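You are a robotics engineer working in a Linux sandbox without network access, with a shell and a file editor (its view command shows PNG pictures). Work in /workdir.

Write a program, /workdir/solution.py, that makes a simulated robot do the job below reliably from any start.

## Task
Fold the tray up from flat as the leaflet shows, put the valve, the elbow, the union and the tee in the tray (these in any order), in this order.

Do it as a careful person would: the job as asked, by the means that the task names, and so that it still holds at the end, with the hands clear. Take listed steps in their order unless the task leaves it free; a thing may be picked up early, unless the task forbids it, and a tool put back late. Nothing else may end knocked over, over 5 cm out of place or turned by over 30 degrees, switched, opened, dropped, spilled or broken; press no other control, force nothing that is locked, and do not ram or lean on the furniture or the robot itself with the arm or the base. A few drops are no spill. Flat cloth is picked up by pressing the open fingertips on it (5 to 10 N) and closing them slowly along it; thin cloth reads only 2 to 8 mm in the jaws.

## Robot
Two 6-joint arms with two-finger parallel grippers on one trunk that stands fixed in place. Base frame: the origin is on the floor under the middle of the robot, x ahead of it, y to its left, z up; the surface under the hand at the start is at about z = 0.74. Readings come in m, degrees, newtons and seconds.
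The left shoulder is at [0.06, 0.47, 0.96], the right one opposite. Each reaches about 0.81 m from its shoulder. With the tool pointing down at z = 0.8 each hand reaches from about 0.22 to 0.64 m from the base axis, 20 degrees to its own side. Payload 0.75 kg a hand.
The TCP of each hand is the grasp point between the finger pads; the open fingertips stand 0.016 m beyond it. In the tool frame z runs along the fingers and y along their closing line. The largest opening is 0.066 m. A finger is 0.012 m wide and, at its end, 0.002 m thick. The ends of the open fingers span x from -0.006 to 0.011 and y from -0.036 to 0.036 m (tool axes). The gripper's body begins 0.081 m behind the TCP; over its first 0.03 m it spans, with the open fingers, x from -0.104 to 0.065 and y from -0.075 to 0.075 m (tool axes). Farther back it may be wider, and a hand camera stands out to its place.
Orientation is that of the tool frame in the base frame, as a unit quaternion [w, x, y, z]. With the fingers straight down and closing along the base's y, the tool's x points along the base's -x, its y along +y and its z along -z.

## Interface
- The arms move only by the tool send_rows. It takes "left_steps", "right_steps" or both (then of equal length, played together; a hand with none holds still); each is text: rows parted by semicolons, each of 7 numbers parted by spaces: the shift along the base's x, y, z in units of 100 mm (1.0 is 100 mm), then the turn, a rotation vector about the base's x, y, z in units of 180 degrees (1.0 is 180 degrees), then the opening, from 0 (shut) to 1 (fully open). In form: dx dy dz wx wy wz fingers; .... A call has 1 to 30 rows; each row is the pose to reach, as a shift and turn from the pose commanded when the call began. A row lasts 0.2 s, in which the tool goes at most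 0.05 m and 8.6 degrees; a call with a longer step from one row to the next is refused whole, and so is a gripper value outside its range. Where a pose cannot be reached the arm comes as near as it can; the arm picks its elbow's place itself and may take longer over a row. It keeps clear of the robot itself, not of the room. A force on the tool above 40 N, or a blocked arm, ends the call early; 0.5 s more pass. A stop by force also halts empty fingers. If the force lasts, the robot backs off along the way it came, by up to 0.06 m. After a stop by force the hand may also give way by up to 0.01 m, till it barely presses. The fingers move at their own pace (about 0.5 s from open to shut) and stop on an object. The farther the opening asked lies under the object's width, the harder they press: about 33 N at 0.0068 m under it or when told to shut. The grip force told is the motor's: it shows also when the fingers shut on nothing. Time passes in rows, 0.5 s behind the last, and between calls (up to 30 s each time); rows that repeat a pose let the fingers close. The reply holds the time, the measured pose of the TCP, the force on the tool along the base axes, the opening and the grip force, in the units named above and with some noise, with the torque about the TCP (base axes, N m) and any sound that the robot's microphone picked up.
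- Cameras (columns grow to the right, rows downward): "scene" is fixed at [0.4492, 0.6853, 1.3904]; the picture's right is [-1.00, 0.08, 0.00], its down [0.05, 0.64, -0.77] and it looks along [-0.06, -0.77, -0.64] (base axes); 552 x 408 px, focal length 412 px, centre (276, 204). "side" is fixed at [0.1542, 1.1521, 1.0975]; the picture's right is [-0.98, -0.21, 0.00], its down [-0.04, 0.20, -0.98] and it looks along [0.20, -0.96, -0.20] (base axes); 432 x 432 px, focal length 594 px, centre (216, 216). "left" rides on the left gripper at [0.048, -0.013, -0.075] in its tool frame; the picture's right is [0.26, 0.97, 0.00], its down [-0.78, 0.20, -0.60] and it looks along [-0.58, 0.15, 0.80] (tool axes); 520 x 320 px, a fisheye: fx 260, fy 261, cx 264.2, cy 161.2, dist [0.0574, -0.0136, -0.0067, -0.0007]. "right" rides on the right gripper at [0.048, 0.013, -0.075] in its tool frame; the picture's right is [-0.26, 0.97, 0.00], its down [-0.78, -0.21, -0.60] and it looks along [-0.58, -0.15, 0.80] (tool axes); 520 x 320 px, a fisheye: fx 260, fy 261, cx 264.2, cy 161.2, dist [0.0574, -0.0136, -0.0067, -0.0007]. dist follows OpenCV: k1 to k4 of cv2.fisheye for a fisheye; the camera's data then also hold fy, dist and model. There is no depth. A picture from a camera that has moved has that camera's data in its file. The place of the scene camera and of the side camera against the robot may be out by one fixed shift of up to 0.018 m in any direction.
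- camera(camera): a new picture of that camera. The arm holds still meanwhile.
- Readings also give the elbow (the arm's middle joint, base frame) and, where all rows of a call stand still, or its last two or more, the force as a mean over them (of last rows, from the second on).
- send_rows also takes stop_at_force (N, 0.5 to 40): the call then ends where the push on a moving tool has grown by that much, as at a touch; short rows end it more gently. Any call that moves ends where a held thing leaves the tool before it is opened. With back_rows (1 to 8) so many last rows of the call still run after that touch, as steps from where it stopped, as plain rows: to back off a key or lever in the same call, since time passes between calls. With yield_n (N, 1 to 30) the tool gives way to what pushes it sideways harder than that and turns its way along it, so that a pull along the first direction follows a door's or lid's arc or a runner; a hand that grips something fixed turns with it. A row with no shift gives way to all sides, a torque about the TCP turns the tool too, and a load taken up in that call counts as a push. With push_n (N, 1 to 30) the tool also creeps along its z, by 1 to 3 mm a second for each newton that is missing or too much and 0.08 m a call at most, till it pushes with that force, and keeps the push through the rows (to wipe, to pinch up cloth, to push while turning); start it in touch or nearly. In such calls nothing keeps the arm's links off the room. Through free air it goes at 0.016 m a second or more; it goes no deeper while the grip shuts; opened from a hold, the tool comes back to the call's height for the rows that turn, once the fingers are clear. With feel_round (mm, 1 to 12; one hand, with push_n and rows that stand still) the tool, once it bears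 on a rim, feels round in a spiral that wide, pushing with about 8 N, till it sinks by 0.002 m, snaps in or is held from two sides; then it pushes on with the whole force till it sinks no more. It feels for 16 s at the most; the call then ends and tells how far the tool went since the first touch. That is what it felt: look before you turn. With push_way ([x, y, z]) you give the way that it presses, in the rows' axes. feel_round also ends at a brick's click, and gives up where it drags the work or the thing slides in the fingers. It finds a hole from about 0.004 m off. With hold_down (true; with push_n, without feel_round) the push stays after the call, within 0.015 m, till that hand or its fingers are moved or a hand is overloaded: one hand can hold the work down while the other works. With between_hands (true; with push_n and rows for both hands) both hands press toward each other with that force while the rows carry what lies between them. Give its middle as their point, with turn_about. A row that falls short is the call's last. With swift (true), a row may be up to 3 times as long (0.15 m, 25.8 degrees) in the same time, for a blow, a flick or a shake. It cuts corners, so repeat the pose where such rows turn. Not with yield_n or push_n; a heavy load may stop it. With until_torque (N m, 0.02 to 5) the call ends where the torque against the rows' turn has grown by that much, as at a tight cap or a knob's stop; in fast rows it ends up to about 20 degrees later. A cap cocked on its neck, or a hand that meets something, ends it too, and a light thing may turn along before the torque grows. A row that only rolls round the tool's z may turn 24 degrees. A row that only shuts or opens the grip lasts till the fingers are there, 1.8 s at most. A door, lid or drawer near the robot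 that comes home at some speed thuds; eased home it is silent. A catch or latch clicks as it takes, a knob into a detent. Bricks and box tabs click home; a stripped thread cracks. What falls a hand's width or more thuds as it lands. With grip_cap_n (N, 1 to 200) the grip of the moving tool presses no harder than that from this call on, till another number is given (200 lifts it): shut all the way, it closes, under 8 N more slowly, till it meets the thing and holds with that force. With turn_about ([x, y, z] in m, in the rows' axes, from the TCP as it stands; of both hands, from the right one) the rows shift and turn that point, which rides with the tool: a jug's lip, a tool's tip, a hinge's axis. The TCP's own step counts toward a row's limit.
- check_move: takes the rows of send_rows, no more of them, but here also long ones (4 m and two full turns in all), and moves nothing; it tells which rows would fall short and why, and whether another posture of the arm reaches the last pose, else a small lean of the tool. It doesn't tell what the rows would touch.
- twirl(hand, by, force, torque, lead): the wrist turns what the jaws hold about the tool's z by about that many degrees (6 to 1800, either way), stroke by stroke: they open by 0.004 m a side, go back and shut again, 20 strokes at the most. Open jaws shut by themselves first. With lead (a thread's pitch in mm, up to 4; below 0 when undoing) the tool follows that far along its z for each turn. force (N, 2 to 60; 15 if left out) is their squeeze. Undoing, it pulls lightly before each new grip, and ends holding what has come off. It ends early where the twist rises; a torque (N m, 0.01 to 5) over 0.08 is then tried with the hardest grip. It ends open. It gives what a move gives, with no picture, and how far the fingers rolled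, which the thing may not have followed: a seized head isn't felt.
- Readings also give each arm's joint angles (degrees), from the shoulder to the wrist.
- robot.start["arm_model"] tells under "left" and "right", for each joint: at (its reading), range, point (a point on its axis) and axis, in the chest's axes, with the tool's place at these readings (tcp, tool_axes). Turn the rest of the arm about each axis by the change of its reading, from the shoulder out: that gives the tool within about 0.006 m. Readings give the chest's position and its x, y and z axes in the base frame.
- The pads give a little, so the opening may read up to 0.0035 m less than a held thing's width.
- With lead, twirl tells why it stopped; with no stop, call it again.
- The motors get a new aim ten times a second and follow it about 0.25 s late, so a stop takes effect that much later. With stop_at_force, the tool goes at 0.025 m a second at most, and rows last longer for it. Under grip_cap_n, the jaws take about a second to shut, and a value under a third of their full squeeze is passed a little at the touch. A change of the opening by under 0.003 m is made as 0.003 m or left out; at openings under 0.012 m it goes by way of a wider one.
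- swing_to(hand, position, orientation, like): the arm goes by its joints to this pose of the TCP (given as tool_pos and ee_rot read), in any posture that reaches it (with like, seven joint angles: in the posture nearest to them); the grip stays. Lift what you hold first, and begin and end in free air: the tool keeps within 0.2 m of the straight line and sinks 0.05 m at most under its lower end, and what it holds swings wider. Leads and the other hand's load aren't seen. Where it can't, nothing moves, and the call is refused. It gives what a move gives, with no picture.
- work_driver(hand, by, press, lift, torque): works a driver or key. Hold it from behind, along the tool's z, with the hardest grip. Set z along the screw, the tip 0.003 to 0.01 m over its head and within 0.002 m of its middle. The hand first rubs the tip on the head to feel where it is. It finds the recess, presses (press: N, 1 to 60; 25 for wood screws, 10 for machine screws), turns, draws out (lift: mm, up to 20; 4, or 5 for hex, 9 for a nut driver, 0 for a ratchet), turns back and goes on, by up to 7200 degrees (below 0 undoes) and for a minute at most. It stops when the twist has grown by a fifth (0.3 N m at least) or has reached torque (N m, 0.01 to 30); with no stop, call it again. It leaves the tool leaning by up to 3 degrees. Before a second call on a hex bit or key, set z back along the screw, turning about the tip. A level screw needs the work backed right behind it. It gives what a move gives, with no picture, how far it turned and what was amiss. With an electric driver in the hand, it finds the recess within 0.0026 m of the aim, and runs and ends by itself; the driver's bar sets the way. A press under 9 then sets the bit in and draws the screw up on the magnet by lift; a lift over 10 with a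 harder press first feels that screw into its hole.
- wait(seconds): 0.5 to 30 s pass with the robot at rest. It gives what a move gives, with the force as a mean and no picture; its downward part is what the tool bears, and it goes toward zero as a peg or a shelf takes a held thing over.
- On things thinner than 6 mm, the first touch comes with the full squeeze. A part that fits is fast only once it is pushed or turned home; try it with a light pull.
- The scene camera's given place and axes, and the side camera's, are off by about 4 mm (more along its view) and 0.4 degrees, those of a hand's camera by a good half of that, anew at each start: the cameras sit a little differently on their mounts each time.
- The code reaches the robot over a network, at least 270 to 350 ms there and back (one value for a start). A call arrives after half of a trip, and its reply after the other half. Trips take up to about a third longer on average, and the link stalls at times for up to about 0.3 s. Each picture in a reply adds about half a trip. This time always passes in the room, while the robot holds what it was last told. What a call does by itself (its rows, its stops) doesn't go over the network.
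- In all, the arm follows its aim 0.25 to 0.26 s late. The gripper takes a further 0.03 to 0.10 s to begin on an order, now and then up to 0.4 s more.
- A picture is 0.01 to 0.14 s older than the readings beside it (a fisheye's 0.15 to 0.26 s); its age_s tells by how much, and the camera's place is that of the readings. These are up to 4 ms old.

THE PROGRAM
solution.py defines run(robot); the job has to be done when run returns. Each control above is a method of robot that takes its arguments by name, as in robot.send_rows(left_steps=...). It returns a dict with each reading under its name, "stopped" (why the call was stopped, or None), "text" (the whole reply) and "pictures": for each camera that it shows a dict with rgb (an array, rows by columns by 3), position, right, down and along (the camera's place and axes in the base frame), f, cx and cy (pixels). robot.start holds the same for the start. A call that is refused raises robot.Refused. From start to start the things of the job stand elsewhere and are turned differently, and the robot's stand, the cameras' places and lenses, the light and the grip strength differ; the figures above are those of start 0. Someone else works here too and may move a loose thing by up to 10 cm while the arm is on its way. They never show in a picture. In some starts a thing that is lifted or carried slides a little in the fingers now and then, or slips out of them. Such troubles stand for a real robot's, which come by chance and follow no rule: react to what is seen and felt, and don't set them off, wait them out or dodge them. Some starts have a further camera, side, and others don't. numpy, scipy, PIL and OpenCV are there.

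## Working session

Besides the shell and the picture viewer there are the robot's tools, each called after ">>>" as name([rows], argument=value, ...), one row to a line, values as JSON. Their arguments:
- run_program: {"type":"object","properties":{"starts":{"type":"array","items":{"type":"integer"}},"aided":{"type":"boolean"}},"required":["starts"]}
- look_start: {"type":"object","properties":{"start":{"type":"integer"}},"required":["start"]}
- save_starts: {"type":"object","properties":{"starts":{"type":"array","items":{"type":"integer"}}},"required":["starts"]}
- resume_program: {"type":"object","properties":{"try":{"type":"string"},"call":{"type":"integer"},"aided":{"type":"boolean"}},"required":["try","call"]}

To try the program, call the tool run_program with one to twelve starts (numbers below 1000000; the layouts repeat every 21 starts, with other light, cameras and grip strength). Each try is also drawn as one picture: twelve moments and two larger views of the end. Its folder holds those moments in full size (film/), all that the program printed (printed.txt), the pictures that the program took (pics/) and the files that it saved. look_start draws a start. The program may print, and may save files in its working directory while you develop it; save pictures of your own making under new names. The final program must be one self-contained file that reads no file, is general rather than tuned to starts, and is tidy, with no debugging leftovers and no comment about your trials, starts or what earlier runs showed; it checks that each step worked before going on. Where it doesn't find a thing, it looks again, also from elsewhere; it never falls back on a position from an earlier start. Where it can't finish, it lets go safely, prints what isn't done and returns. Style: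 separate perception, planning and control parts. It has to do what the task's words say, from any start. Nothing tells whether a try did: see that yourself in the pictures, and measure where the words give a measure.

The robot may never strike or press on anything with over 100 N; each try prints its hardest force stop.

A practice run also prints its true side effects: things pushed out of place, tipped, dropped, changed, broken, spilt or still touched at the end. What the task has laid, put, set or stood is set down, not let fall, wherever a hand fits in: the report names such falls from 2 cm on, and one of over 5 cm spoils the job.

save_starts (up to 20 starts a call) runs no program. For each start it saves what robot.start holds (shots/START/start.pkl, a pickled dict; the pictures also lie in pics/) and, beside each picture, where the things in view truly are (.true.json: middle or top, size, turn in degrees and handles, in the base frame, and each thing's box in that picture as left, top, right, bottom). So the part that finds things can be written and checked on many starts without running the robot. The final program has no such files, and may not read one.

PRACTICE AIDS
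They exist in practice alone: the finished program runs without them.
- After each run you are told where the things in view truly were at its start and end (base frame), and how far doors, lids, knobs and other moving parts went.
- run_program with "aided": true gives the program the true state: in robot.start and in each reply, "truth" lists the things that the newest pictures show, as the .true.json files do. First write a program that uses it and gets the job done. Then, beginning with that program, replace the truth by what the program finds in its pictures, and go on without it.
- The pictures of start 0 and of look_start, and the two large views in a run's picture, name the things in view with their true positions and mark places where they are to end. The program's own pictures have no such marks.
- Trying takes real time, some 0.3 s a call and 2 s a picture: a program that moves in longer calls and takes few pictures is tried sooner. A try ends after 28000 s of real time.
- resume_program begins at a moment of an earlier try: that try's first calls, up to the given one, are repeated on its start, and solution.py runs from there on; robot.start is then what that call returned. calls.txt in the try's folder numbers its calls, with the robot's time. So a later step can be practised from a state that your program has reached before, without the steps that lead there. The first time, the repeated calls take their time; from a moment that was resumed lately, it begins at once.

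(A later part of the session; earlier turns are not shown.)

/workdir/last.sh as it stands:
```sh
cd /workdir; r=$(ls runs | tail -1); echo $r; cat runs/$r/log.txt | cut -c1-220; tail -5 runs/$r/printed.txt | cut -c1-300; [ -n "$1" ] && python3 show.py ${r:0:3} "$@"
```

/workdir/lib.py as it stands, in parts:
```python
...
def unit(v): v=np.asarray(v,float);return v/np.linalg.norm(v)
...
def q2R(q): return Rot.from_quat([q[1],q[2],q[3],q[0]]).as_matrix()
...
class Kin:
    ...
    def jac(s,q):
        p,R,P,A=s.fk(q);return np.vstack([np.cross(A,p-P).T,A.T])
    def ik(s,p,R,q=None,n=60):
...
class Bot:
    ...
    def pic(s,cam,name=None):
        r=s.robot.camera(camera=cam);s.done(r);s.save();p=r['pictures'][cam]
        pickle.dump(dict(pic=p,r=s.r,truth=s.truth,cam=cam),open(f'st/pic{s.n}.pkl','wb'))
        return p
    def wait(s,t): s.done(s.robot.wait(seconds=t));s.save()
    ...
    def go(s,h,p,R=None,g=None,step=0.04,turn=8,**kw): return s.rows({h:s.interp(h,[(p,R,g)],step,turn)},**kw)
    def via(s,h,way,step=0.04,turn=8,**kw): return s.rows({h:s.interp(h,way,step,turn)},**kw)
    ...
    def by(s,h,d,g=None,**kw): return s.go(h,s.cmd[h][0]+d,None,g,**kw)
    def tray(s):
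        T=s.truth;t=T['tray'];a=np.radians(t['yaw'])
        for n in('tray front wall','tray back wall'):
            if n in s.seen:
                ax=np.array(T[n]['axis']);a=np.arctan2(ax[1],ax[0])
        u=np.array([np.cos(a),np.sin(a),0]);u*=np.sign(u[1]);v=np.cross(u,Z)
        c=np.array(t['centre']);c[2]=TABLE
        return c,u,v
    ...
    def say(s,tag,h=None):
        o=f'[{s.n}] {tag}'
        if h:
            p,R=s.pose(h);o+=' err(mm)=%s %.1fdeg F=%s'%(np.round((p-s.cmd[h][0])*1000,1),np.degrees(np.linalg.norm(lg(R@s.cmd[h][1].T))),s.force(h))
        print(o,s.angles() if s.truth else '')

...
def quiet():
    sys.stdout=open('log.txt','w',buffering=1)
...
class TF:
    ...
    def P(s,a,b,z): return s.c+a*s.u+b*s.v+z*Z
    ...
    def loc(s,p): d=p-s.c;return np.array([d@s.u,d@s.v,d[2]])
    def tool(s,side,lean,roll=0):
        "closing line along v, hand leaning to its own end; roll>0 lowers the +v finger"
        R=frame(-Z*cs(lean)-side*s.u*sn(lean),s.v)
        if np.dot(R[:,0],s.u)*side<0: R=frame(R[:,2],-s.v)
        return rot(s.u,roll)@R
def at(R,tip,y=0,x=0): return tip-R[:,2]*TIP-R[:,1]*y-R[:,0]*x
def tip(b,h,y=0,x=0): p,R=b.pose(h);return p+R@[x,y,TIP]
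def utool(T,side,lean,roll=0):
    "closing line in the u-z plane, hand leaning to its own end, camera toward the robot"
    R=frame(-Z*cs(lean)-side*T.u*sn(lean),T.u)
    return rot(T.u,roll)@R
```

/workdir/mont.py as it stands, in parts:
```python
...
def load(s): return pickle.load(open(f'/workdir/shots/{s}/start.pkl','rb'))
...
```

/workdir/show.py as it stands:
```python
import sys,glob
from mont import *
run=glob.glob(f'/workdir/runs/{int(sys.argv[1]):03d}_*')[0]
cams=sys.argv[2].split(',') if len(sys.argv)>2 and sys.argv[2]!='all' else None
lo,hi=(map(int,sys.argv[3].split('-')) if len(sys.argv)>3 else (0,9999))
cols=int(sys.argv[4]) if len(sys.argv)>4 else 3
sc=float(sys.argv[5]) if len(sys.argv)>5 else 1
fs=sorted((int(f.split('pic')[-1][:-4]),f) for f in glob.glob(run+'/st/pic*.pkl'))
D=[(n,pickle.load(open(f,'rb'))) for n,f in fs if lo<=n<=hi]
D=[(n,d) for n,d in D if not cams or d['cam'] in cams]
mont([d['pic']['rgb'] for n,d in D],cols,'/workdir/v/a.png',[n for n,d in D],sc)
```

View /workdir/v/a.png

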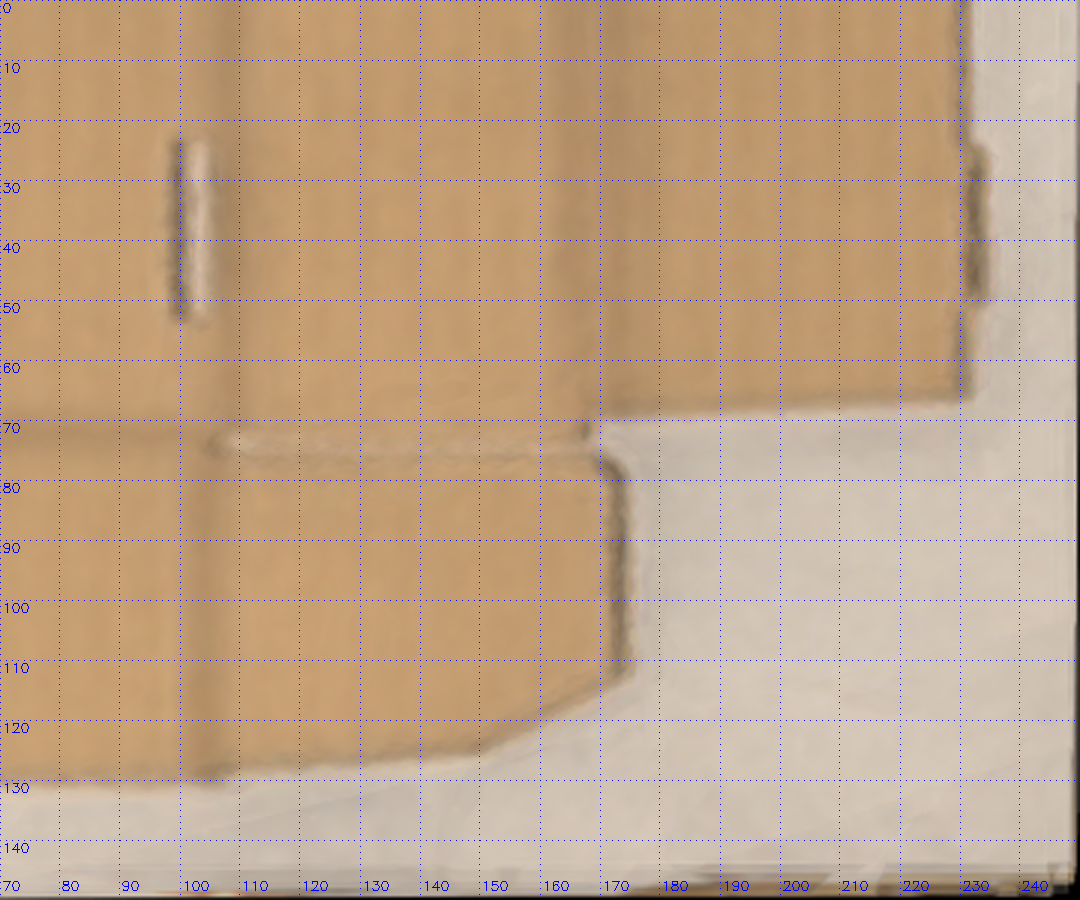

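```bash
cd /workdir
cat > solution.py <<'E'
import sys;sys.path.insert(0,'/workdir')
from lib import *
def run(robot):
    quiet();b=Bot(robot)
    T=TF(*b.tray());P=T.P;u,v=T.u,T.v
    Rr=T.tool(-1,30)
    b.go('right',at(Rr,P(0.0,0,0.03)),Rr,0)
    b.via('right',[(at(Rr,P(0.0,0,0.0)),Rr),(at(Rr,P(-0.012,-0.006,-0.016)),Rr)],step=0.015);b.say('hold','right')
    for lean,pre in [(30,0.005),(40,0.010),(10,0.007)]:
        T=TF(*b.tray());P=T.P;u,v=T.u,T.v;ue=0.231;ve=0.005
        Rl=utool(T,1,lean)
        print('---',lean,pre)
        b.go('left',at(Rl,P(ue+0.03,ve,0.03),0.033),Rl,1)
        b.go('left',at(Rl,P(ue+0.03,ve,-0.002),0.033),step=0.015)
        z0=T.loc(tip(b,'left',0.033))[2]-0.002
        b.go('left',at(Rl,P(0.2255-pre,ve,z0),0.033),step=0.008);b.say('in %s'%T.loc(tip(b,'left',0.033)),'left')
        b.pic('left')
        for i in range(10):
            b.by('left',0.007*Z-0.0004*i*u,step=0.005);b.say('up %s'%T.loc(tip(b,'left',0.033)),'left')
            if i>1 and b.truth['tray right outer wall']['now']<1:break
        b.pic('left')
        if i==9:break
        b.by('left',0.06*u+0.02*Z);b.say('off')
E
```

```text
(no output)
```

>>> run_program(starts=[0], aided=true)

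```text
start 0: the program ran to its end; ended at 37 s after 29 calls; force stops 0; side effects: van tray is still touched; picture: runs/014_start0/film.png
truly, at the start (base frame, m): tray middle [0.347, -0.01, 0.741], turned 78.0 degrees; valve middle [0.398, 0.339, 0.763], turned 95.0 degrees; tray inside top [0.344, -0.009, 0.743], turned 78.0 degrees; elbow middle [0.296, -0.331, 0.752], turned -92.0 degrees; union middle [0.54, 0.269, 0.761], turned 174.0 degrees; tee middle [0.375, -0.342, 0.752], turned 66.0 degrees; tray right outer wall middle [0.375, 0.125, 0.741], turned to 0.0 degrees (shut 90.0, open 0.0); tray right wall top middle [0.382, 0.156, 0.741], turned to 0.0 degrees (shut 90.0, open 0.0); tray right back ear middle [0.278, 0.144, 0.741], turned to 0.0 degrees (shut 90.0, open 0.0); tray right inner wall middle [0.388, 0.188, 0.741], turned to 0.0 degrees (shut 90.0, open 0.0); tray back wall middle [0.249, 0.01, 0.741], turned to -0.0 degrees (shut 90.0, open 0.0); tray right front ear middle [0.472, 0.104, 0.741], turned to 0.0 degrees (shut 90.0, open 0.0); tray front wall middle [0.446, -0.03, 0.741], turned to 0.0 degrees (shut 90.0, open 0.0); tray left outer wall middle [0.32, -0.145, 0.741], turned to 0.0 degrees (shut 90.0, open 0.0); tray left wall top middle [0.313, -0.176, 0.741], turned to 0.0 degrees (shut 90.0, open 0.0); tray left inner wall middle [0.307, -0.208, 0.741], turned to 0.0 degrees (shut 90.0, open 0.0)
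truly, at the end (base frame, m): tray middle [0.351, -0.005, 0.741], turned 78.0 degrees; valve middle [0.396, 0.335, 0.763], turned 97.0 degrees; tray inside top [0.347, -0.004, 0.743], turned 78.0 degrees; elbow middle [0.296, -0.331, 0.752], turned -92.0 degrees; union middle [0.54, 0.269, 0.761], turned 174.0 degrees; tee middle [0.375, -0.342, 0.752], turned 66.0 degrees; tray right inner wall middle [0.391, 0.192, 0.741], turned to -0.0 degrees (shut 90.0, open 0.0); tray back wall middle [0.252, 0.015, 0.742], turned to 0.0 degrees (shut 90.0, open 0.0); tray right wall top middle [0.385, 0.161, 0.741], turned to -0.0 degrees (shut 90.0, open 0.0); tray front wall middle [0.449, -0.025, 0.742], turned to 0.0 degrees (shut 90.0, open 0.0); tray right outer wall middle [0.378, 0.129, 0.741], turned to 0.0 degrees (shut 90.0, open 0.0); tray left outer wall middle [0.323, -0.14, 0.742], turned to 0.0 degrees (shut 90.0, open 0.0); tray left back ear middle [0.226, -0.119, 0.742], turned to 0.0 degrees (shut 90.0, open 0.0); tray left wall top middle [0.316, -0.172, 0.742], turned to -0.0 degrees (shut 90.0, open 0.0); tray right front ear middle [0.475, 0.109, 0.742], turned to 0.0 degrees (shut 90.0, open 0.0); tray right back ear middle [0.281, 0.149, 0.742], turned to 0.0 degrees (shut 90.0, open 0.0)
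truly, parts that move: tray right outer wall turns from 90 (shut) to 0 (open) degrees: 0 at the start, 0 to 0 on the way, 0 at the end; tray right wall top turns from 90 (shut) to 0 (open) degrees: 0 at the start, 0 to 0 on the way, -0 at the end; tray right back ear turns from 90 (shut) to 0 (open) degrees: 0 at the start, 0 to 0 on the way, 0 at the end; tray right inner wall turns from 90 (shut) to 0 (open) degrees: 0 at the start, 0 to 0 on the way, -0 at the end; tray back wall turns from 90 (shut) to 0 (open) degrees: -0 at the start, -0 to -0 on the way, 0 at the end; tray right front ear turns from 90 (shut) to 0 (open) degrees: 0 at the start, 0 to 0 on the way, 0 at the end; tray front wall turns from 90 (shut) to 0 (open) degrees: 0 at the start, 0 to 0 on the way, 0 at the end; tray left outer wall turns from 90 (shut) to 0 (open) degrees: 0 at the start, 0 to 0 on the way, 0 at the end
```

```bash
cd /workdir; ./last.sh all 0-99 4 0.8
```

```text
014_start0
[2] hold err(mm)=[ 4.   9.9 23.3] 2.8deg F=[-2.8 -4.4 20.6]  | [0.35, -0.005, 0.741] y78.0 t0
--- 30 0.005
[5] in [ 0.2224 -0.001   0.0058] err(mm)=[-5.3  3.4  3.4] 0.7deg F=[-1.9  1.5  2.7]  | [0.351, -0.005, 0.741] y78.0 t0
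[7] up [ 0.2228 -0.0031  0.0061] err(mm)=[-6.8  4.  -3.4] 1.2deg F=[-1.3  0.9 -1.5]  | [0.351, -0.005, 0.741] y78.0 t0
[8] up [ 0.2231 -0.0042  0.0104] err(mm)=[-7.4  4.8 -6.1] 1.6deg F=[-0.4 -0.2 -1.6]  | [0.351, -0.005, 0.741] y78.0 t0
[9] up [ 0.2229 -0.0033  0.0168] err(mm)=[-6.4  5.2 -6.7] 1.5deg F=[ 0.3  0.2 -1.5]  | [0.351, -0.005, 0.741] y78.0 t0
[11] off  | [0.351, -0.005, 0.741] y78.0 t0
--- 40 0.01
[14] in [ 0.2177 -0.0006  0.0081] err(mm)=[-4.8  3.6  2.7] 0.8deg F=[-1.4  1.3  0.8]  | [0.351, -0.005, 0.741] y78.0 t0
[16] up [ 0.2178 -0.0017  0.0082] err(mm)=[-5.3  3.8 -4.3] 1.3deg F=[ 0.1  0.5 -1.1]  | [0.351, -0.005, 0.741] y78.0 t0
[17] up [ 0.2176 -0.0019  0.0145] err(mm)=[-5.4  4.  -5. ] 1.4deg F=[ 0.6 -0.4 -0.9]  | [0.351, -0.005, 0.741] y78.0 t0
[18] up [ 0.2174 -0.0015  0.0211] err(mm)=[-4.9  4.5 -5.4] 1.4deg F=[ 0.4 -0.9 -2. ]  | [0.351, -0.005, 0.741] y78.0 t0
[20] off  | [0.351, -0.005, 0.741] y78.0 t0
--- 10 0.007
[23] in [0.2208 0.0003 0.0039] err(mm)=[-4.   3.4  3.1] 0.7deg F=[-2.1  1.   1.4]  | [0.351, -0.005, 0.741] y78.0 t0
[25] up [ 0.2217 -0.0021  0.0043] err(mm)=[-5.9  4.5 -3.8] 0.9deg F=[-0.4  0.   0.3]  | [0.351, -0.005, 0.741] y78.0 t0
[26] up [ 0.2223 -0.0036  0.0086] err(mm)=[-7.2  5.7 -6.6] 1.2deg F=[ 1.   0.4 -1.8]  | [0.351, -0.005, 0.741] y78.0 t0
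[27] up [ 0.2222 -0.0032  0.0149] err(mm)=[-6.5  6.4 -7.2] 1.3deg F=[ 0.1  1.1 -2. ]  | [0.351, -0.005, 0.741] y78.0 t0
[29] off  | [0.351, -0.005, 0.741] y78.0 t0
```

View /workdir/v/a.png

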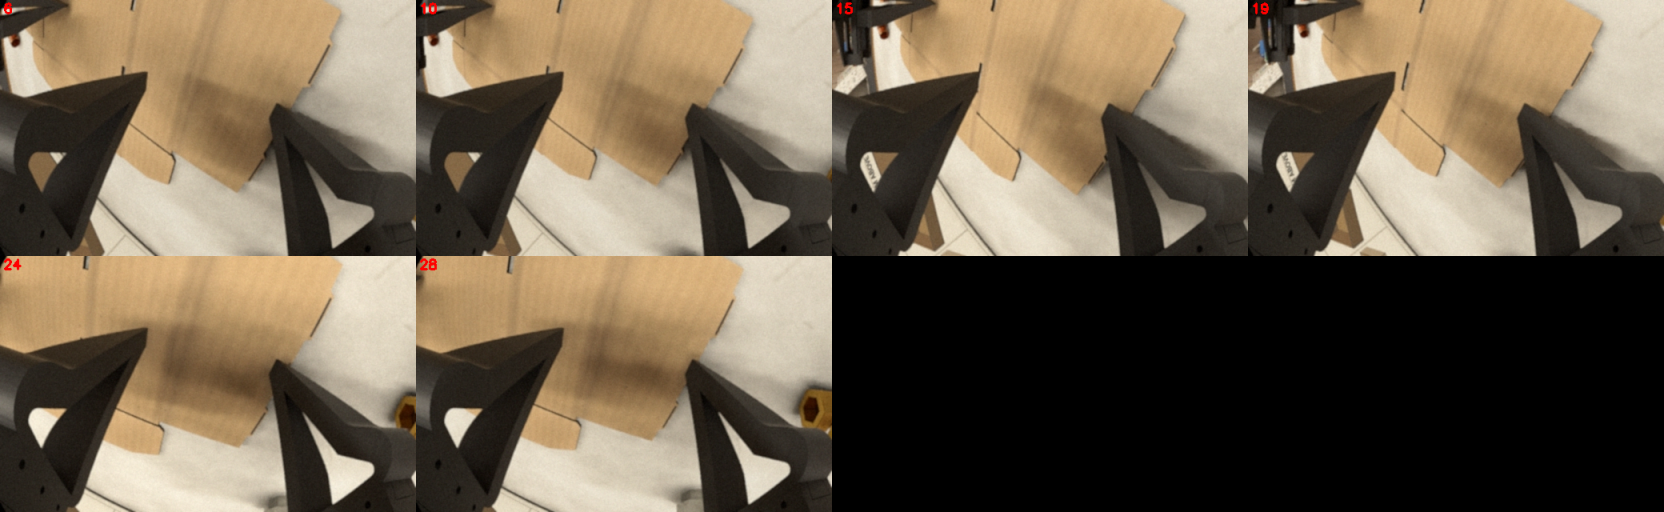

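```bash
cd /workdir; cat >> lib.py <<'E'
def press(b,h,d,step=0.004,n=12,y=0,need=2):
    "step along d until the measured tip stalls for `need` steps"
    d=unit(d);k=0
    for i in range(n):
        p=tip(b,h,y);b.by(h,d*step);m=(tip(b,h,y)-p)@d
        k=k+1 if m<0.4*step else 0
        if k>=need:return True
    return False
E
cat > solution.py <<'E'
import sys;sys.path.insert(0,'/workdir')
from lib import *
def run(robot):
    quiet();b=Bot(robot)
    T=TF(*b.tray());P=T.P;u,v=T.u,T.v
    Rr=T.tool(-1,30)
    b.go('right',at(Rr,P(0.0,0,0.03)),Rr,0)
    b.via('right',[(at(Rr,P(0.0,0,0.0)),Rr),(at(Rr,P(-0.012,-0.006,-0.016)),Rr)],step=0.015);b.say('hold','right')
    for lean,need in [(25,2),(30,3),(8,2)]:
        T=TF(*b.tray());P=T.P;u,v=T.u,T.v;ue=0.231;ve=0.005
        Rl=utool(T,1,lean)
        print('---',lean,need)
        b.go('left',at(Rl,P(ue+0.014,ve,0.03),0.033),Rl,1)
        b.go('left',at(Rl,P(ue+0.014,ve,0.002),0.033),step=0.015)
        press(b,'left',-Z,0.003,y=0.033,need=1);b.say('down %s'%T.loc(tip(b,'left',0.033)),'left')
        b.by('left',-0.015*u,step=0.005)
        press(b,'left',-u,0.003,y=0.033,need=need);b.say('in %s'%T.loc(tip(b,'left',0.033)),'left')
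        b.pic('left')
        for i in range(12):
            b.by('left',0.006*Z-0.0003*i*u,step=0.005);b.say('up %s'%T.loc(tip(b,'left',0.033)),'left')
            if i>2 and b.truth['tray right outer wall']['now']<1:break
        b.pic('left')
        if i==11:break
        b.by('left',0.03*u+0.02*Z);b.say('off')
E
```

```text
(no output)
```

>>> run_program(starts=[0], aided=true)

```text
start 0: the program ran to its end; ended at 72 s after 64 calls; force stops 0; side effects: van tray is still touched; picture: runs/015_start0/film.png
truly, at the start (base frame, m): tray middle [0.347, -0.01, 0.741], turned 78.0 degrees; valve middle [0.398, 0.339, 0.763], turned 95.0 degrees; tray inside top [0.344, -0.009, 0.743], turned 78.0 degrees; elbow middle [0.296, -0.331, 0.752], turned -92.0 degrees; union middle [0.54, 0.269, 0.761], turned 174.0 degrees; tee middle [0.375, -0.342, 0.752], turned 66.0 degrees; tray right outer wall middle [0.375, 0.125, 0.741], turned to 0.0 degrees (shut 90.0, open 0.0); tray right wall top middle [0.382, 0.156, 0.741], turned to 0.0 degrees (shut 90.0, open 0.0); tray right back ear middle [0.278, 0.144, 0.741], turned to 0.0 degrees (shut 90.0, open 0.0); tray right inner wall middle [0.388, 0.188, 0.741], turned to 0.0 degrees (shut 90.0, open 0.0); tray back wall middle [0.249, 0.01, 0.741], turned to -0.0 degrees (shut 90.0, open 0.0); tray right front ear middle [0.472, 0.104, 0.741], turned to 0.0 degrees (shut 90.0, open 0.0); tray front wall middle [0.446, -0.03, 0.741], turned to 0.0 degrees (shut 90.0, open 0.0); tray left outer wall middle [0.32, -0.145, 0.741], turned to 0.0 degrees (shut 90.0, open 0.0); tray left wall top middle [0.313, -0.176, 0.741], turned to 0.0 degrees (shut 90.0, open 0.0); tray left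 inner wall middle [0.307, -0.208, 0.741], turned to 0.0 degrees (shut 90.0, open 0.0)
truly, at the end (base frame, m): tray middle [0.351, -0.006, 0.741], turned 78.0 degrees; valve middle [0.398, 0.339, 0.763], turned 95.0 degrees; tray inside top [0.347, -0.005, 0.743], turned 78.0 degrees; elbow middle [0.296, -0.331, 0.752], turned -92.0 degrees; union middle [0.54, 0.269, 0.761], turned 174.0 degrees; tee middle [0.375, -0.342, 0.752], turned 66.0 degrees; tray right inner wall middle [0.391, 0.192, 0.742], turned to 0.1 degrees (shut 90.0, open 0.0); tray right wall top middle [0.385, 0.161, 0.742], turned to -0.1 degrees (shut 90.0, open 0.0); tray back wall middle [0.252, 0.015, 0.742], turned to 0.0 degrees (shut 90.0, open 0.0); tray right outer wall middle [0.378, 0.129, 0.742], turned to 0.2 degrees (shut 90.0, open 0.0); tray front wall middle [0.449, -0.026, 0.742], turned to 0.0 degrees (shut 90.0, open 0.0); tray left outer wall middle [0.323, -0.14, 0.742], turned to 0.0 degrees (shut 90.0, open 0.0); tray right front ear middle [0.475, 0.109, 0.742], turned to 0.0 degrees (shut 90.0, open 0.0); tray right back ear middle [0.281, 0.149, 0.742], turned to 0.0 degrees (shut 90.0, open 0.0); tray left back ear middle [0.226, -0.12, 0.742], turned to 0.0 degrees (shut 90.0, open 0.0); tray left wall top middle [0.317, -0.172, 0.742], turned to -0.0 degrees (shut 90.0, open 0.0)
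truly, parts that move: tray right outer wall turns from 90 (shut) to 0 (open) degrees: 0 at the start, 0 to 6.2 on the way, 0.2 at the end; tray right wall top turns from 90 (shut) to 0 (open) degrees: 0 at the start, -0.2 to 13 on the way, -0.1 at the end; tray right back ear turns from 90 (shut) to 0 (open) degrees: 0 at the start, 0 to 0 on the way, 0 at the end; tray right inner wall turns from 90 (shut) to 0 (open) degrees: 0 at the start, 0 to 12.9 on the way, 0.1 at the end; tray back wall turns from 90 (shut) to 0 (open) degrees: -0 at the start, -0 to -0 on the way, 0 at the end; tray right front ear turns from 90 (shut) to 0 (open) degrees: 0 at the start, 0 to 0 on the way, 0 at the end; tray front wall turns from 90 (shut) to 0 (open) degrees: 0 at the start, 0 to 0 on the way, 0 at the end; tray left outer wall turns from 90 (shut) to 0 (open) degrees: 0 at the start, 0 to 0 on the way, 0 at the end
```

```bash
cd /workdir; ./last.sh all 0-99 4 0.8
```

```text
015_start0
[2] hold err(mm)=[ 4.3  9.7 23.3] 2.8deg F=[-2.8 -4.9 20.9]  | [0.35, -0.005, 0.741] y78.0 t0
--- 25 2
[7] down [0.2451 0.0025 0.0005] err(mm)=[-2.4  0.9  7.9] 0.8deg F=[-3.3  3.3  7.4]  | [0.351, -0.005, 0.741] y78.0 t0
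[17] in [0.2299 0.0097 0.0002] err(mm)=[11.  25.4  7.3] 2.6deg F=[-7.3 16.9 17.8]  | [0.351, -0.005, 0.741] y78.0 t0
[19] up [0.2296 0.0097 0.0001] err(mm)=[10.9 25.   1.2] 2.6deg F=[-0.8 12.4  9.3]  | [0.351, -0.005, 0.741] y78.0 t0
[20] up [0.2297 0.0095 0.0003] err(mm)=[10.8 25.2 -4.8] 2.5deg F=[3.4 8.  0.5]  | [0.351, -0.005, 0.741] y78.0 t0
[21] up [0.2296 0.0091 0.0037] err(mm)=[10.6 25.7 -7.5] 2.6deg F=[ 4.1  7.7 -2.5] RO=2 | [0.351, -0.005, 0.741] y78.0 t0
[22] up [0.2292 0.0091 0.0102] err(mm)=[10.7 26.1 -7. ] 2.6deg F=[ 4.3  7.8 -2.2] RI=3 RO=2 RT=3 | [0.351, -0.005, 0.741] y78.0 t0
[23] up [0.2284 0.0091 0.015 ] err(mm)=[10.9 26.5 -8.2] 2.6deg F=[ 4.1  8.1 -0.6] RI=6 RO=2 RT=6 | [0.351, -0.005, 0.741] y78.0 t0
[24] up [0.2264 0.009  0.0214] err(mm)=[10.6 26.  -7.8] 2.6deg F=[ 2.7  8.9 -0.9] RI=9 RO=2 RT=9 | [0.351, -0.005, 0.741] y78.0 t0
[25] up [0.2238 0.0091 0.0278] err(mm)=[10.7 25.2 -7.4] 2.6deg F=[ 3.6  9.5 -0.1] RI=13 RO=1 RT=13 | [0.351, -0.006, 0.741] y78.0 t0
[27] off RO=1 | [0.351, -0.006, 0.741] y78.0 t0
--- 30 3
[33] down [0.2451 0.0052 0.0003] err(mm)=[ 0.3  0.6 10.6] 1.3deg F=[-3.5  4.  12.2] RO=1 | [0.351, -0.005, 0.741] y78.0 t0
[37] in [0.2446 0.0058 0.0003] err(mm)=[ 6.9 23.2 10.6] 3.1deg F=[-12.   19.6  24.5] RO=1 | [0.351, -0.005, 0.741] y78.0 t0
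[39] up [0.2398 0.0073 0.0005] err(mm)=[ 7.1 18.1  4.7] 2.8deg F=[-3.7 11.7 14.7] RO=1 | [0.351, -0.005, 0.741] y78.0 t0
[40] up [0.2303 0.0036 0.0006] err(mm)=[ 1.1  9.8 -1.3] 1.3deg F=[ 1.6  3.4 -0.7] RO=1 | [0.351, -0.006, 0.741] y78.0 t0
[41] up [0.2306 0.0017 0.0018] err(mm)=[-0.2 10.9 -6.2] 1.6deg F=[ 1.8  3.4 -2.6] RO=1 | [0.351, -0.006, 0.741] y78.0 t0
[42] up [0.2301 0.0016 0.0076] err(mm)=[-0.2 11.3 -6.4] 1.6deg F=[ 1.8  2.8 -3.3] RI=1 RO=3 RT=1 | [0.351, -0.006, 0.741] y78.0 t0
[43] up [0.2296 0.0015 0.0132] err(mm)=[-0.2 12.  -6.8] 1.7deg F=[ 1.3  2.5 -1.6] RI=2 RO=4 RT=2 | [0.351, -0.006, 0.741] y78.0 t0
[44] up [0.2287 0.0012 0.0189] err(mm)=[-0.2 12.5 -7.1] 1.8deg F=[ 2.1  3.4 -1.2] RI=3 RO=6 RT=4 | [0.351, -0.006, 0.741] y78.0 t0
[45] up [0.2277 0.0013 0.0229] err(mm)=[ 0.2 13.3 -9.1] 1.9deg F=[ 0.9  3.7 -2. ] RI=5 RO=6 RT=5 | [0.351, -0.006, 0.741] y78.0 t0
[46] up [0.2256 0.0012 0.0299] err(mm)=[ 0.  13.3 -8.1] 1.9deg F=[ 1.1  2.4 -2.5] RI=4 RO=4 RT=4 | [0.351, -0.006, 0.741] y78.0 t0
[47] up [ 0.2139 -0.0032  0.0363] err(mm)=[-6.3  5.2 -7.6] 1.6deg F=[-0.3  0.3 -1.4]  | [0.351, -0.006, 0.741] y78.0 t0
[49] off  | [0.351, -0.006, 0.741] y78.0 t0
--- 8 2
[54] down [0.2467 0.0022 0.0002] err(mm)=[-2.2  2.4  7.6] 0.8deg F=[-2.3  1.8  6.1]  | [0.351, -0.006, 0.741] y78.0 t0
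[57] in [ 0.2461  0.0029 -0.    ] err(mm)=[ 3.7 21.9  7. ] 2.2deg F=[-8.6 13.9 17.6]  | [0.351, -0.006, 0.741] y78.0 t0
[59] up [0.2301 0.0005 0.0004] err(mm)=[-2.9  7.   1.6] 0.5deg F=[-1.9  3.1  1.3]  | [0.351, -0.006, 0.741] y78.0 t0
[60] up [ 0.2304 -0.0009  0.001 ] err(mm)=[-4.1  7.8 -3.9] 0.7deg F=[-0.1  0.7 -1.1]  | [0.351, -0.006, 0.741] y78.0 t0
[61] up [ 0.2289 -0.0034  0.0045] err(mm)=[-6.6  7.3 -6.4] 1.3deg F=[ 0.7 -0.5 -1.6]  | [0.351, -0.006, 0.741] y78.0 t0
[62] up [ 0.228  -0.0044  0.0096] err(mm)=[-7.5  7.5 -7.3] 1.4deg F=[-0.5 -0.2 -2.1]  | [0.351, -0.006, 0.741] y78.0 t0
[64] off  | [0.351, -0.006, 0.741] y78.0 t0
```

```bash
cd /workdir
cat > solution.py <<'E'
import sys;sys.path.insert(0,'/workdir')
from lib import *
def run(robot):
    quiet();b=Bot(robot,'/workdir/runs/015_start0/st/25.pkl')
    T=TF(*b.tray());P=T.P;u,v=T.u,T.v
    for d in [(0,0.008),(-0.003,0.008),(-0.005,0.008),(-0.007,0.007),(-0.01,0.006),(-0.012,0.004),(-0.012,0.002),(-0.012,0.0)]:
        b.by('left',d[0]*u+d[1]*Z);b.say('up %s'%T.loc(tip(b,'left',0.033)),'left')
    b.pic('left');b.pic('scene');b.pic('side')
    for i in range(6):
        b.by('left',0.022*u);b.say('off %s'%T.loc(tip(b,'left',0.033)),'left')
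    b.wait(5);b.say('wait');b.pic('left')
E
```

```text
(no output)
```

>>> resume_program(try="015_start0", call=25, aided=true)

```text
start 0: the program ran to its end; ended at 53 s after 19 calls; force stops 0; side effects: van tray is still touched; picture: runs/016_start0/film.png
truly, at the start (base frame, m): tray middle [0.347, -0.01, 0.741], turned 78.0 degrees; valve middle [0.398, 0.339, 0.763], turned 95.0 degrees; tray inside top [0.344, -0.009, 0.743], turned 78.0 degrees; elbow middle [0.296, -0.331, 0.752], turned -92.0 degrees; union middle [0.54, 0.269, 0.761], turned 174.0 degrees; tee middle [0.375, -0.342, 0.752], turned 66.0 degrees; tray right outer wall middle [0.375, 0.125, 0.741], turned to 0.0 degrees (shut 90.0, open 0.0); tray right wall top middle [0.382, 0.156, 0.741], turned to 0.0 degrees (shut 90.0, open 0.0); tray right back ear middle [0.278, 0.144, 0.741], turned to 0.0 degrees (shut 90.0, open 0.0); tray right inner wall middle [0.388, 0.188, 0.741], turned to 0.0 degrees (shut 90.0, open 0.0); tray back wall middle [0.249, 0.01, 0.741], turned to -0.0 degrees (shut 90.0, open 0.0); tray right front ear middle [0.472, 0.104, 0.741], turned to 0.0 degrees (shut 90.0, open 0.0); tray front wall middle [0.446, -0.03, 0.741], turned to 0.0 degrees (shut 90.0, open 0.0); tray left outer wall middle [0.32, -0.145, 0.741], turned to 0.0 degrees (shut 90.0, open 0.0); tray left wall top middle [0.313, -0.176, 0.741], turned to 0.0 degrees (shut 90.0, open 0.0); tray left inner wall middle [0.307, -0.208, 0.741], turned to 0.0 degrees (shut 90.0, open 0.0)
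truly, at the end (base frame, m): tray middle [0.351, -0.005, 0.741], turned 78.0 degrees; valve middle [0.398, 0.339, 0.763], turned 95.0 degrees; tray inside top [0.347, -0.005, 0.743], turned 78.0 degrees; elbow middle [0.296, -0.331, 0.752], turned -92.0 degrees; union middle [0.54, 0.269, 0.761], turned 174.0 degrees; tee middle [0.375, -0.342, 0.752], turned 66.0 degrees; tray back wall middle [0.252, 0.015, 0.742], turned to 0.0 degrees (shut 90.0, open 0.0); tray right inner wall middle [0.391, 0.192, 0.746], turned to -1.4 degrees (shut 90.0, open 0.0); tray front wall middle [0.449, -0.026, 0.742], turned to 0.0 degrees (shut 90.0, open 0.0); tray left outer wall middle [0.323, -0.14, 0.741], turned to 0.0 degrees (shut 90.0, open 0.0); tray right wall top middle [0.385, 0.161, 0.742], turned to 8.3 degrees (shut 90.0, open 0.0); tray right outer wall middle [0.378, 0.129, 0.741], turned to -0.0 degrees (shut 90.0, open 0.0); tray left back ear middle [0.226, -0.12, 0.742], turned to 0.0 degrees (shut 90.0, open 0.0); tray left wall top middle [0.316, -0.172, 0.742], turned to -0.0 degrees (shut 90.0, open 0.0); tray left front ear middle [0.42, -0.16, 0.742], turned to 0.0 degrees (shut 90.0, open 0.0); tray right back ear middle [0.281, 0.149, 0.742], turned to -0.0 degrees (shut 90.0, open 0.0)
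truly, parts that move: tray right outer wall turns from 90 (shut) to 0 (open) degrees: 0 at the start, 0 to 4.5 on the way, -0 at the end; tray right wall top turns from 90 (shut) to 0 (open) degrees: 0 at the start, 0 to 22.4 on the way, 8.3 at the end; tray right back ear turns from 90 (shut) to 0 (open) degrees: 0 at the start, 0 to 0 on the way, -0 at the end; tray right inner wall turns from 90 (shut) to 0 (open) degrees: 0 at the start, -1.4 to 14.9 on the way, -1.4 at the end; tray back wall turns from 90 (shut) to 0 (open) degrees: -0 at the start, -0 to -0 on the way, 0 at the end; tray right front ear turns from 90 (shut) to 0 (open) degrees: 0 at the start, 0 to 0 on the way, 0 at the end; tray front wall turns from 90 (shut) to 0 (open) degrees: 0 at the start, 0 to 0 on the way, 0 at the end; tray left outer wall turns from 90 (shut) to 0 (open) degrees: 0 at the start, 0 to 0 on the way, 0 at the end
```

```bash
cd /workdir; ./last.sh all 0-99 4 0.8
```

```text
016_start0
[26] up [0.2207 0.0079 0.0371] err(mm)=[ 9.7 21.6 -6. ] 2.2deg F=[ 3.1  7.8 -0.1] RI=15 RO=4 RT=15 | [0.351, -0.006, 0.741] y78.0 t0
[27] up [0.2153 0.0079 0.0451] err(mm)=[ 9.1 19.3 -5.9] 2.0deg F=[2.6 5.9 1.3] RI=15 RO=4 RT=22 | [0.351, -0.006, 0.741] y78.0 t0
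[28] up [ 0.1968 -0.0003  0.0523] err(mm)=[-2.   7.9 -6.6] 0.9deg F=[ 0.  -1.2 -1.6] RI=-1 RT=8 | [0.351, -0.006, 0.741] y78.0 t0
[29] up [ 0.1869 -0.0042  0.057 ] err(mm)=[-6.3  5.7 -9. ] 1.3deg F=[-0.6  0.  -2. ] RI=-1 RT=8 | [0.351, -0.006, 0.741] y78.0 t0
[30] up [ 0.1767 -0.0036  0.0641] err(mm)=[-5.7  5.4 -7.9] 1.3deg F=[-0.6  0.5 -2.1] RI=-1 RT=8 | [0.351, -0.006, 0.741] y78.0 t0
[31] up [ 0.1642 -0.0032  0.0699] err(mm)=[-5.5  4.9 -6. ] 1.1deg F=[-0.4  0.2 -0.6] RI=-1 RT=8 | [0.351, -0.006, 0.741] y78.0 t0
[32] up [ 0.1517 -0.0015  0.0768] err(mm)=[-4.2  4.3 -1.1] 0.5deg F=[-1.2  1.4 -0.2] RI=-1 RT=8 | [0.351, -0.006, 0.741] y78.0 t0
[33] up [ 0.1396 -0.0013  0.0796] err(mm)=[-4.2  4.2  1.8] 0.5deg F=[-1.7  2.   1.3] RI=-1 RT=8 | [0.351, -0.006, 0.741] y78.0 t0
[37] off [0.1585 0.0016 0.0728] err(mm)=[-1.7  0.4 -5.1] 0.8deg F=[ 2.8 -1.3 -0.2] RI=-1 RT=8 | [0.351, -0.006, 0.741] y78.0 t0
[38] off [0.1808 0.0022 0.0725] err(mm)=[-1.   0.6 -5.4] 0.9deg F=[ 2.9 -2.  -1.3] RI=-1 RT=8 | [0.351, -0.006, 0.741] y78.0 t0
[39] off [0.203  0.0024 0.0734] err(mm)=[-0.8  0.9 -4.4] 0.8deg F=[ 2.8 -1.8 -1.9] RI=-1 RT=8 | [0.351, -0.005, 0.741] y78.0 t0
[40] off [0.2241 0.0018 0.0743] err(mm)=[-1.6  0.1 -3.5] 0.8deg F=[ 3.1 -2.  -1.7] RI=-1 RT=8 | [0.351, -0.005, 0.741] y78.0 t0
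[41] off [0.2452 0.0017 0.0758] err(mm)=[-1.8 -0.8 -2. ] 0.9deg F=[ 3.  -1.  -1.6] RI=-1 RT=8 | [0.351, -0.005, 0.741] y78.0 t0
[42] off [0.2672 0.0019 0.0756] err(mm)=[-1.6 -0.7 -2.2] 0.9deg F=[ 2.6 -0.7 -1. ] RI=-1 RT=8 | [0.351, -0.005, 0.741] y78.0 t0
[43] wait RI=-1 RT=8 | [0.351, -0.005, 0.741] y78.0 t0
```

```bash
cd /workdir
cat > jfit.py <<'E'
from lib import *
import sys,glob
for h in('left','right'):
  E=[];Tq=[];Q=[]
  for r in (7,9,10,11,13,14,15):
    run=glob.glob(f'runs/{r:03d}_*')[0];prev=None
    for f in sorted(glob.glob(run+'/st/[0-9]*.pkl'),key=lambda f:int(f.split('/')[-1][:-4])):
        d=pickle.load(open(f,'rb'));K=Kin(d['extra']['model'][h]);rr=d['r'];qm=np.radians(rr[h+'_joint angles'])[[0,1,3,4,5,6]]
        if r==7:continue
        qc,e=K.ik(*d['cmd'][h],qm);q2,_=K.ik(np.array(rr[h+'_tool_pos']),q2R(rr[h+'_ee_rot']),qm)
        if e>1e-3 or qc[1]>1.2:continue
        E.append(np.degrees(q2-qc));Tq.append(K.jac(q2).T@np.r_[rr[h+'_wrist_force'],rr[h+'_wrist_torque']]);Q.append(q2)
  E=np.array(E);Tq=np.array(Tq);print(h,len(E))
  for j in range(6):
    A=np.c_[Tq[:,j],np.ones(len(E))];k=np.linalg.lstsq(A,E[:,j],rcond=None)[0]
    print(j,'deg/Nm %.2f off %.2f res %.2f  sdE %.2f sdT %.2f'%(*k,np.std(E[:,j]-A@k),E[:,j].std(),Tq[:,j].std()))
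E
python3 jfit.py
```

```text
left 235
0 deg/Nm 0.76 off -0.37 res 0.31  sdE 0.95 sdT 1.18
1 deg/Nm 0.32 off 0.27 res 1.09  sdE 1.24 sdT 1.85
2 deg/Nm 0.55 off 0.18 res 1.11  sdE 1.32 sdT 1.30
3 deg/Nm 0.22 off 0.82 res 0.42  sdE 0.43 sdT 0.45
4 deg/Nm 0.04 off 1.09 res 1.33  sdE 1.34 sdT 0.99
5 deg/Nm 0.36 off -0.26 res 0.95  sdE 0.95 sdT 0.13
right 239
0 deg/Nm 0.27 off -0.51 res 0.17  sdE 0.20 sdT 0.41
1 deg/Nm 0.28 off 0.40 res 0.32  sdE 1.08 sdT 3.64
2 deg/Nm 0.30 off 0.85 res 0.29  sdE 0.57 sdT 1.65
3 deg/Nm -0.15 off 2.93 res 0.55  sdE 0.55 sdT 0.20
4 deg/Nm 0.34 off 1.42 res 0.28  sdE 0.30 sdT 0.33
5 deg/Nm 3.64 off -2.72 res 0.59  sdE 0.60 sdT 0.03
```

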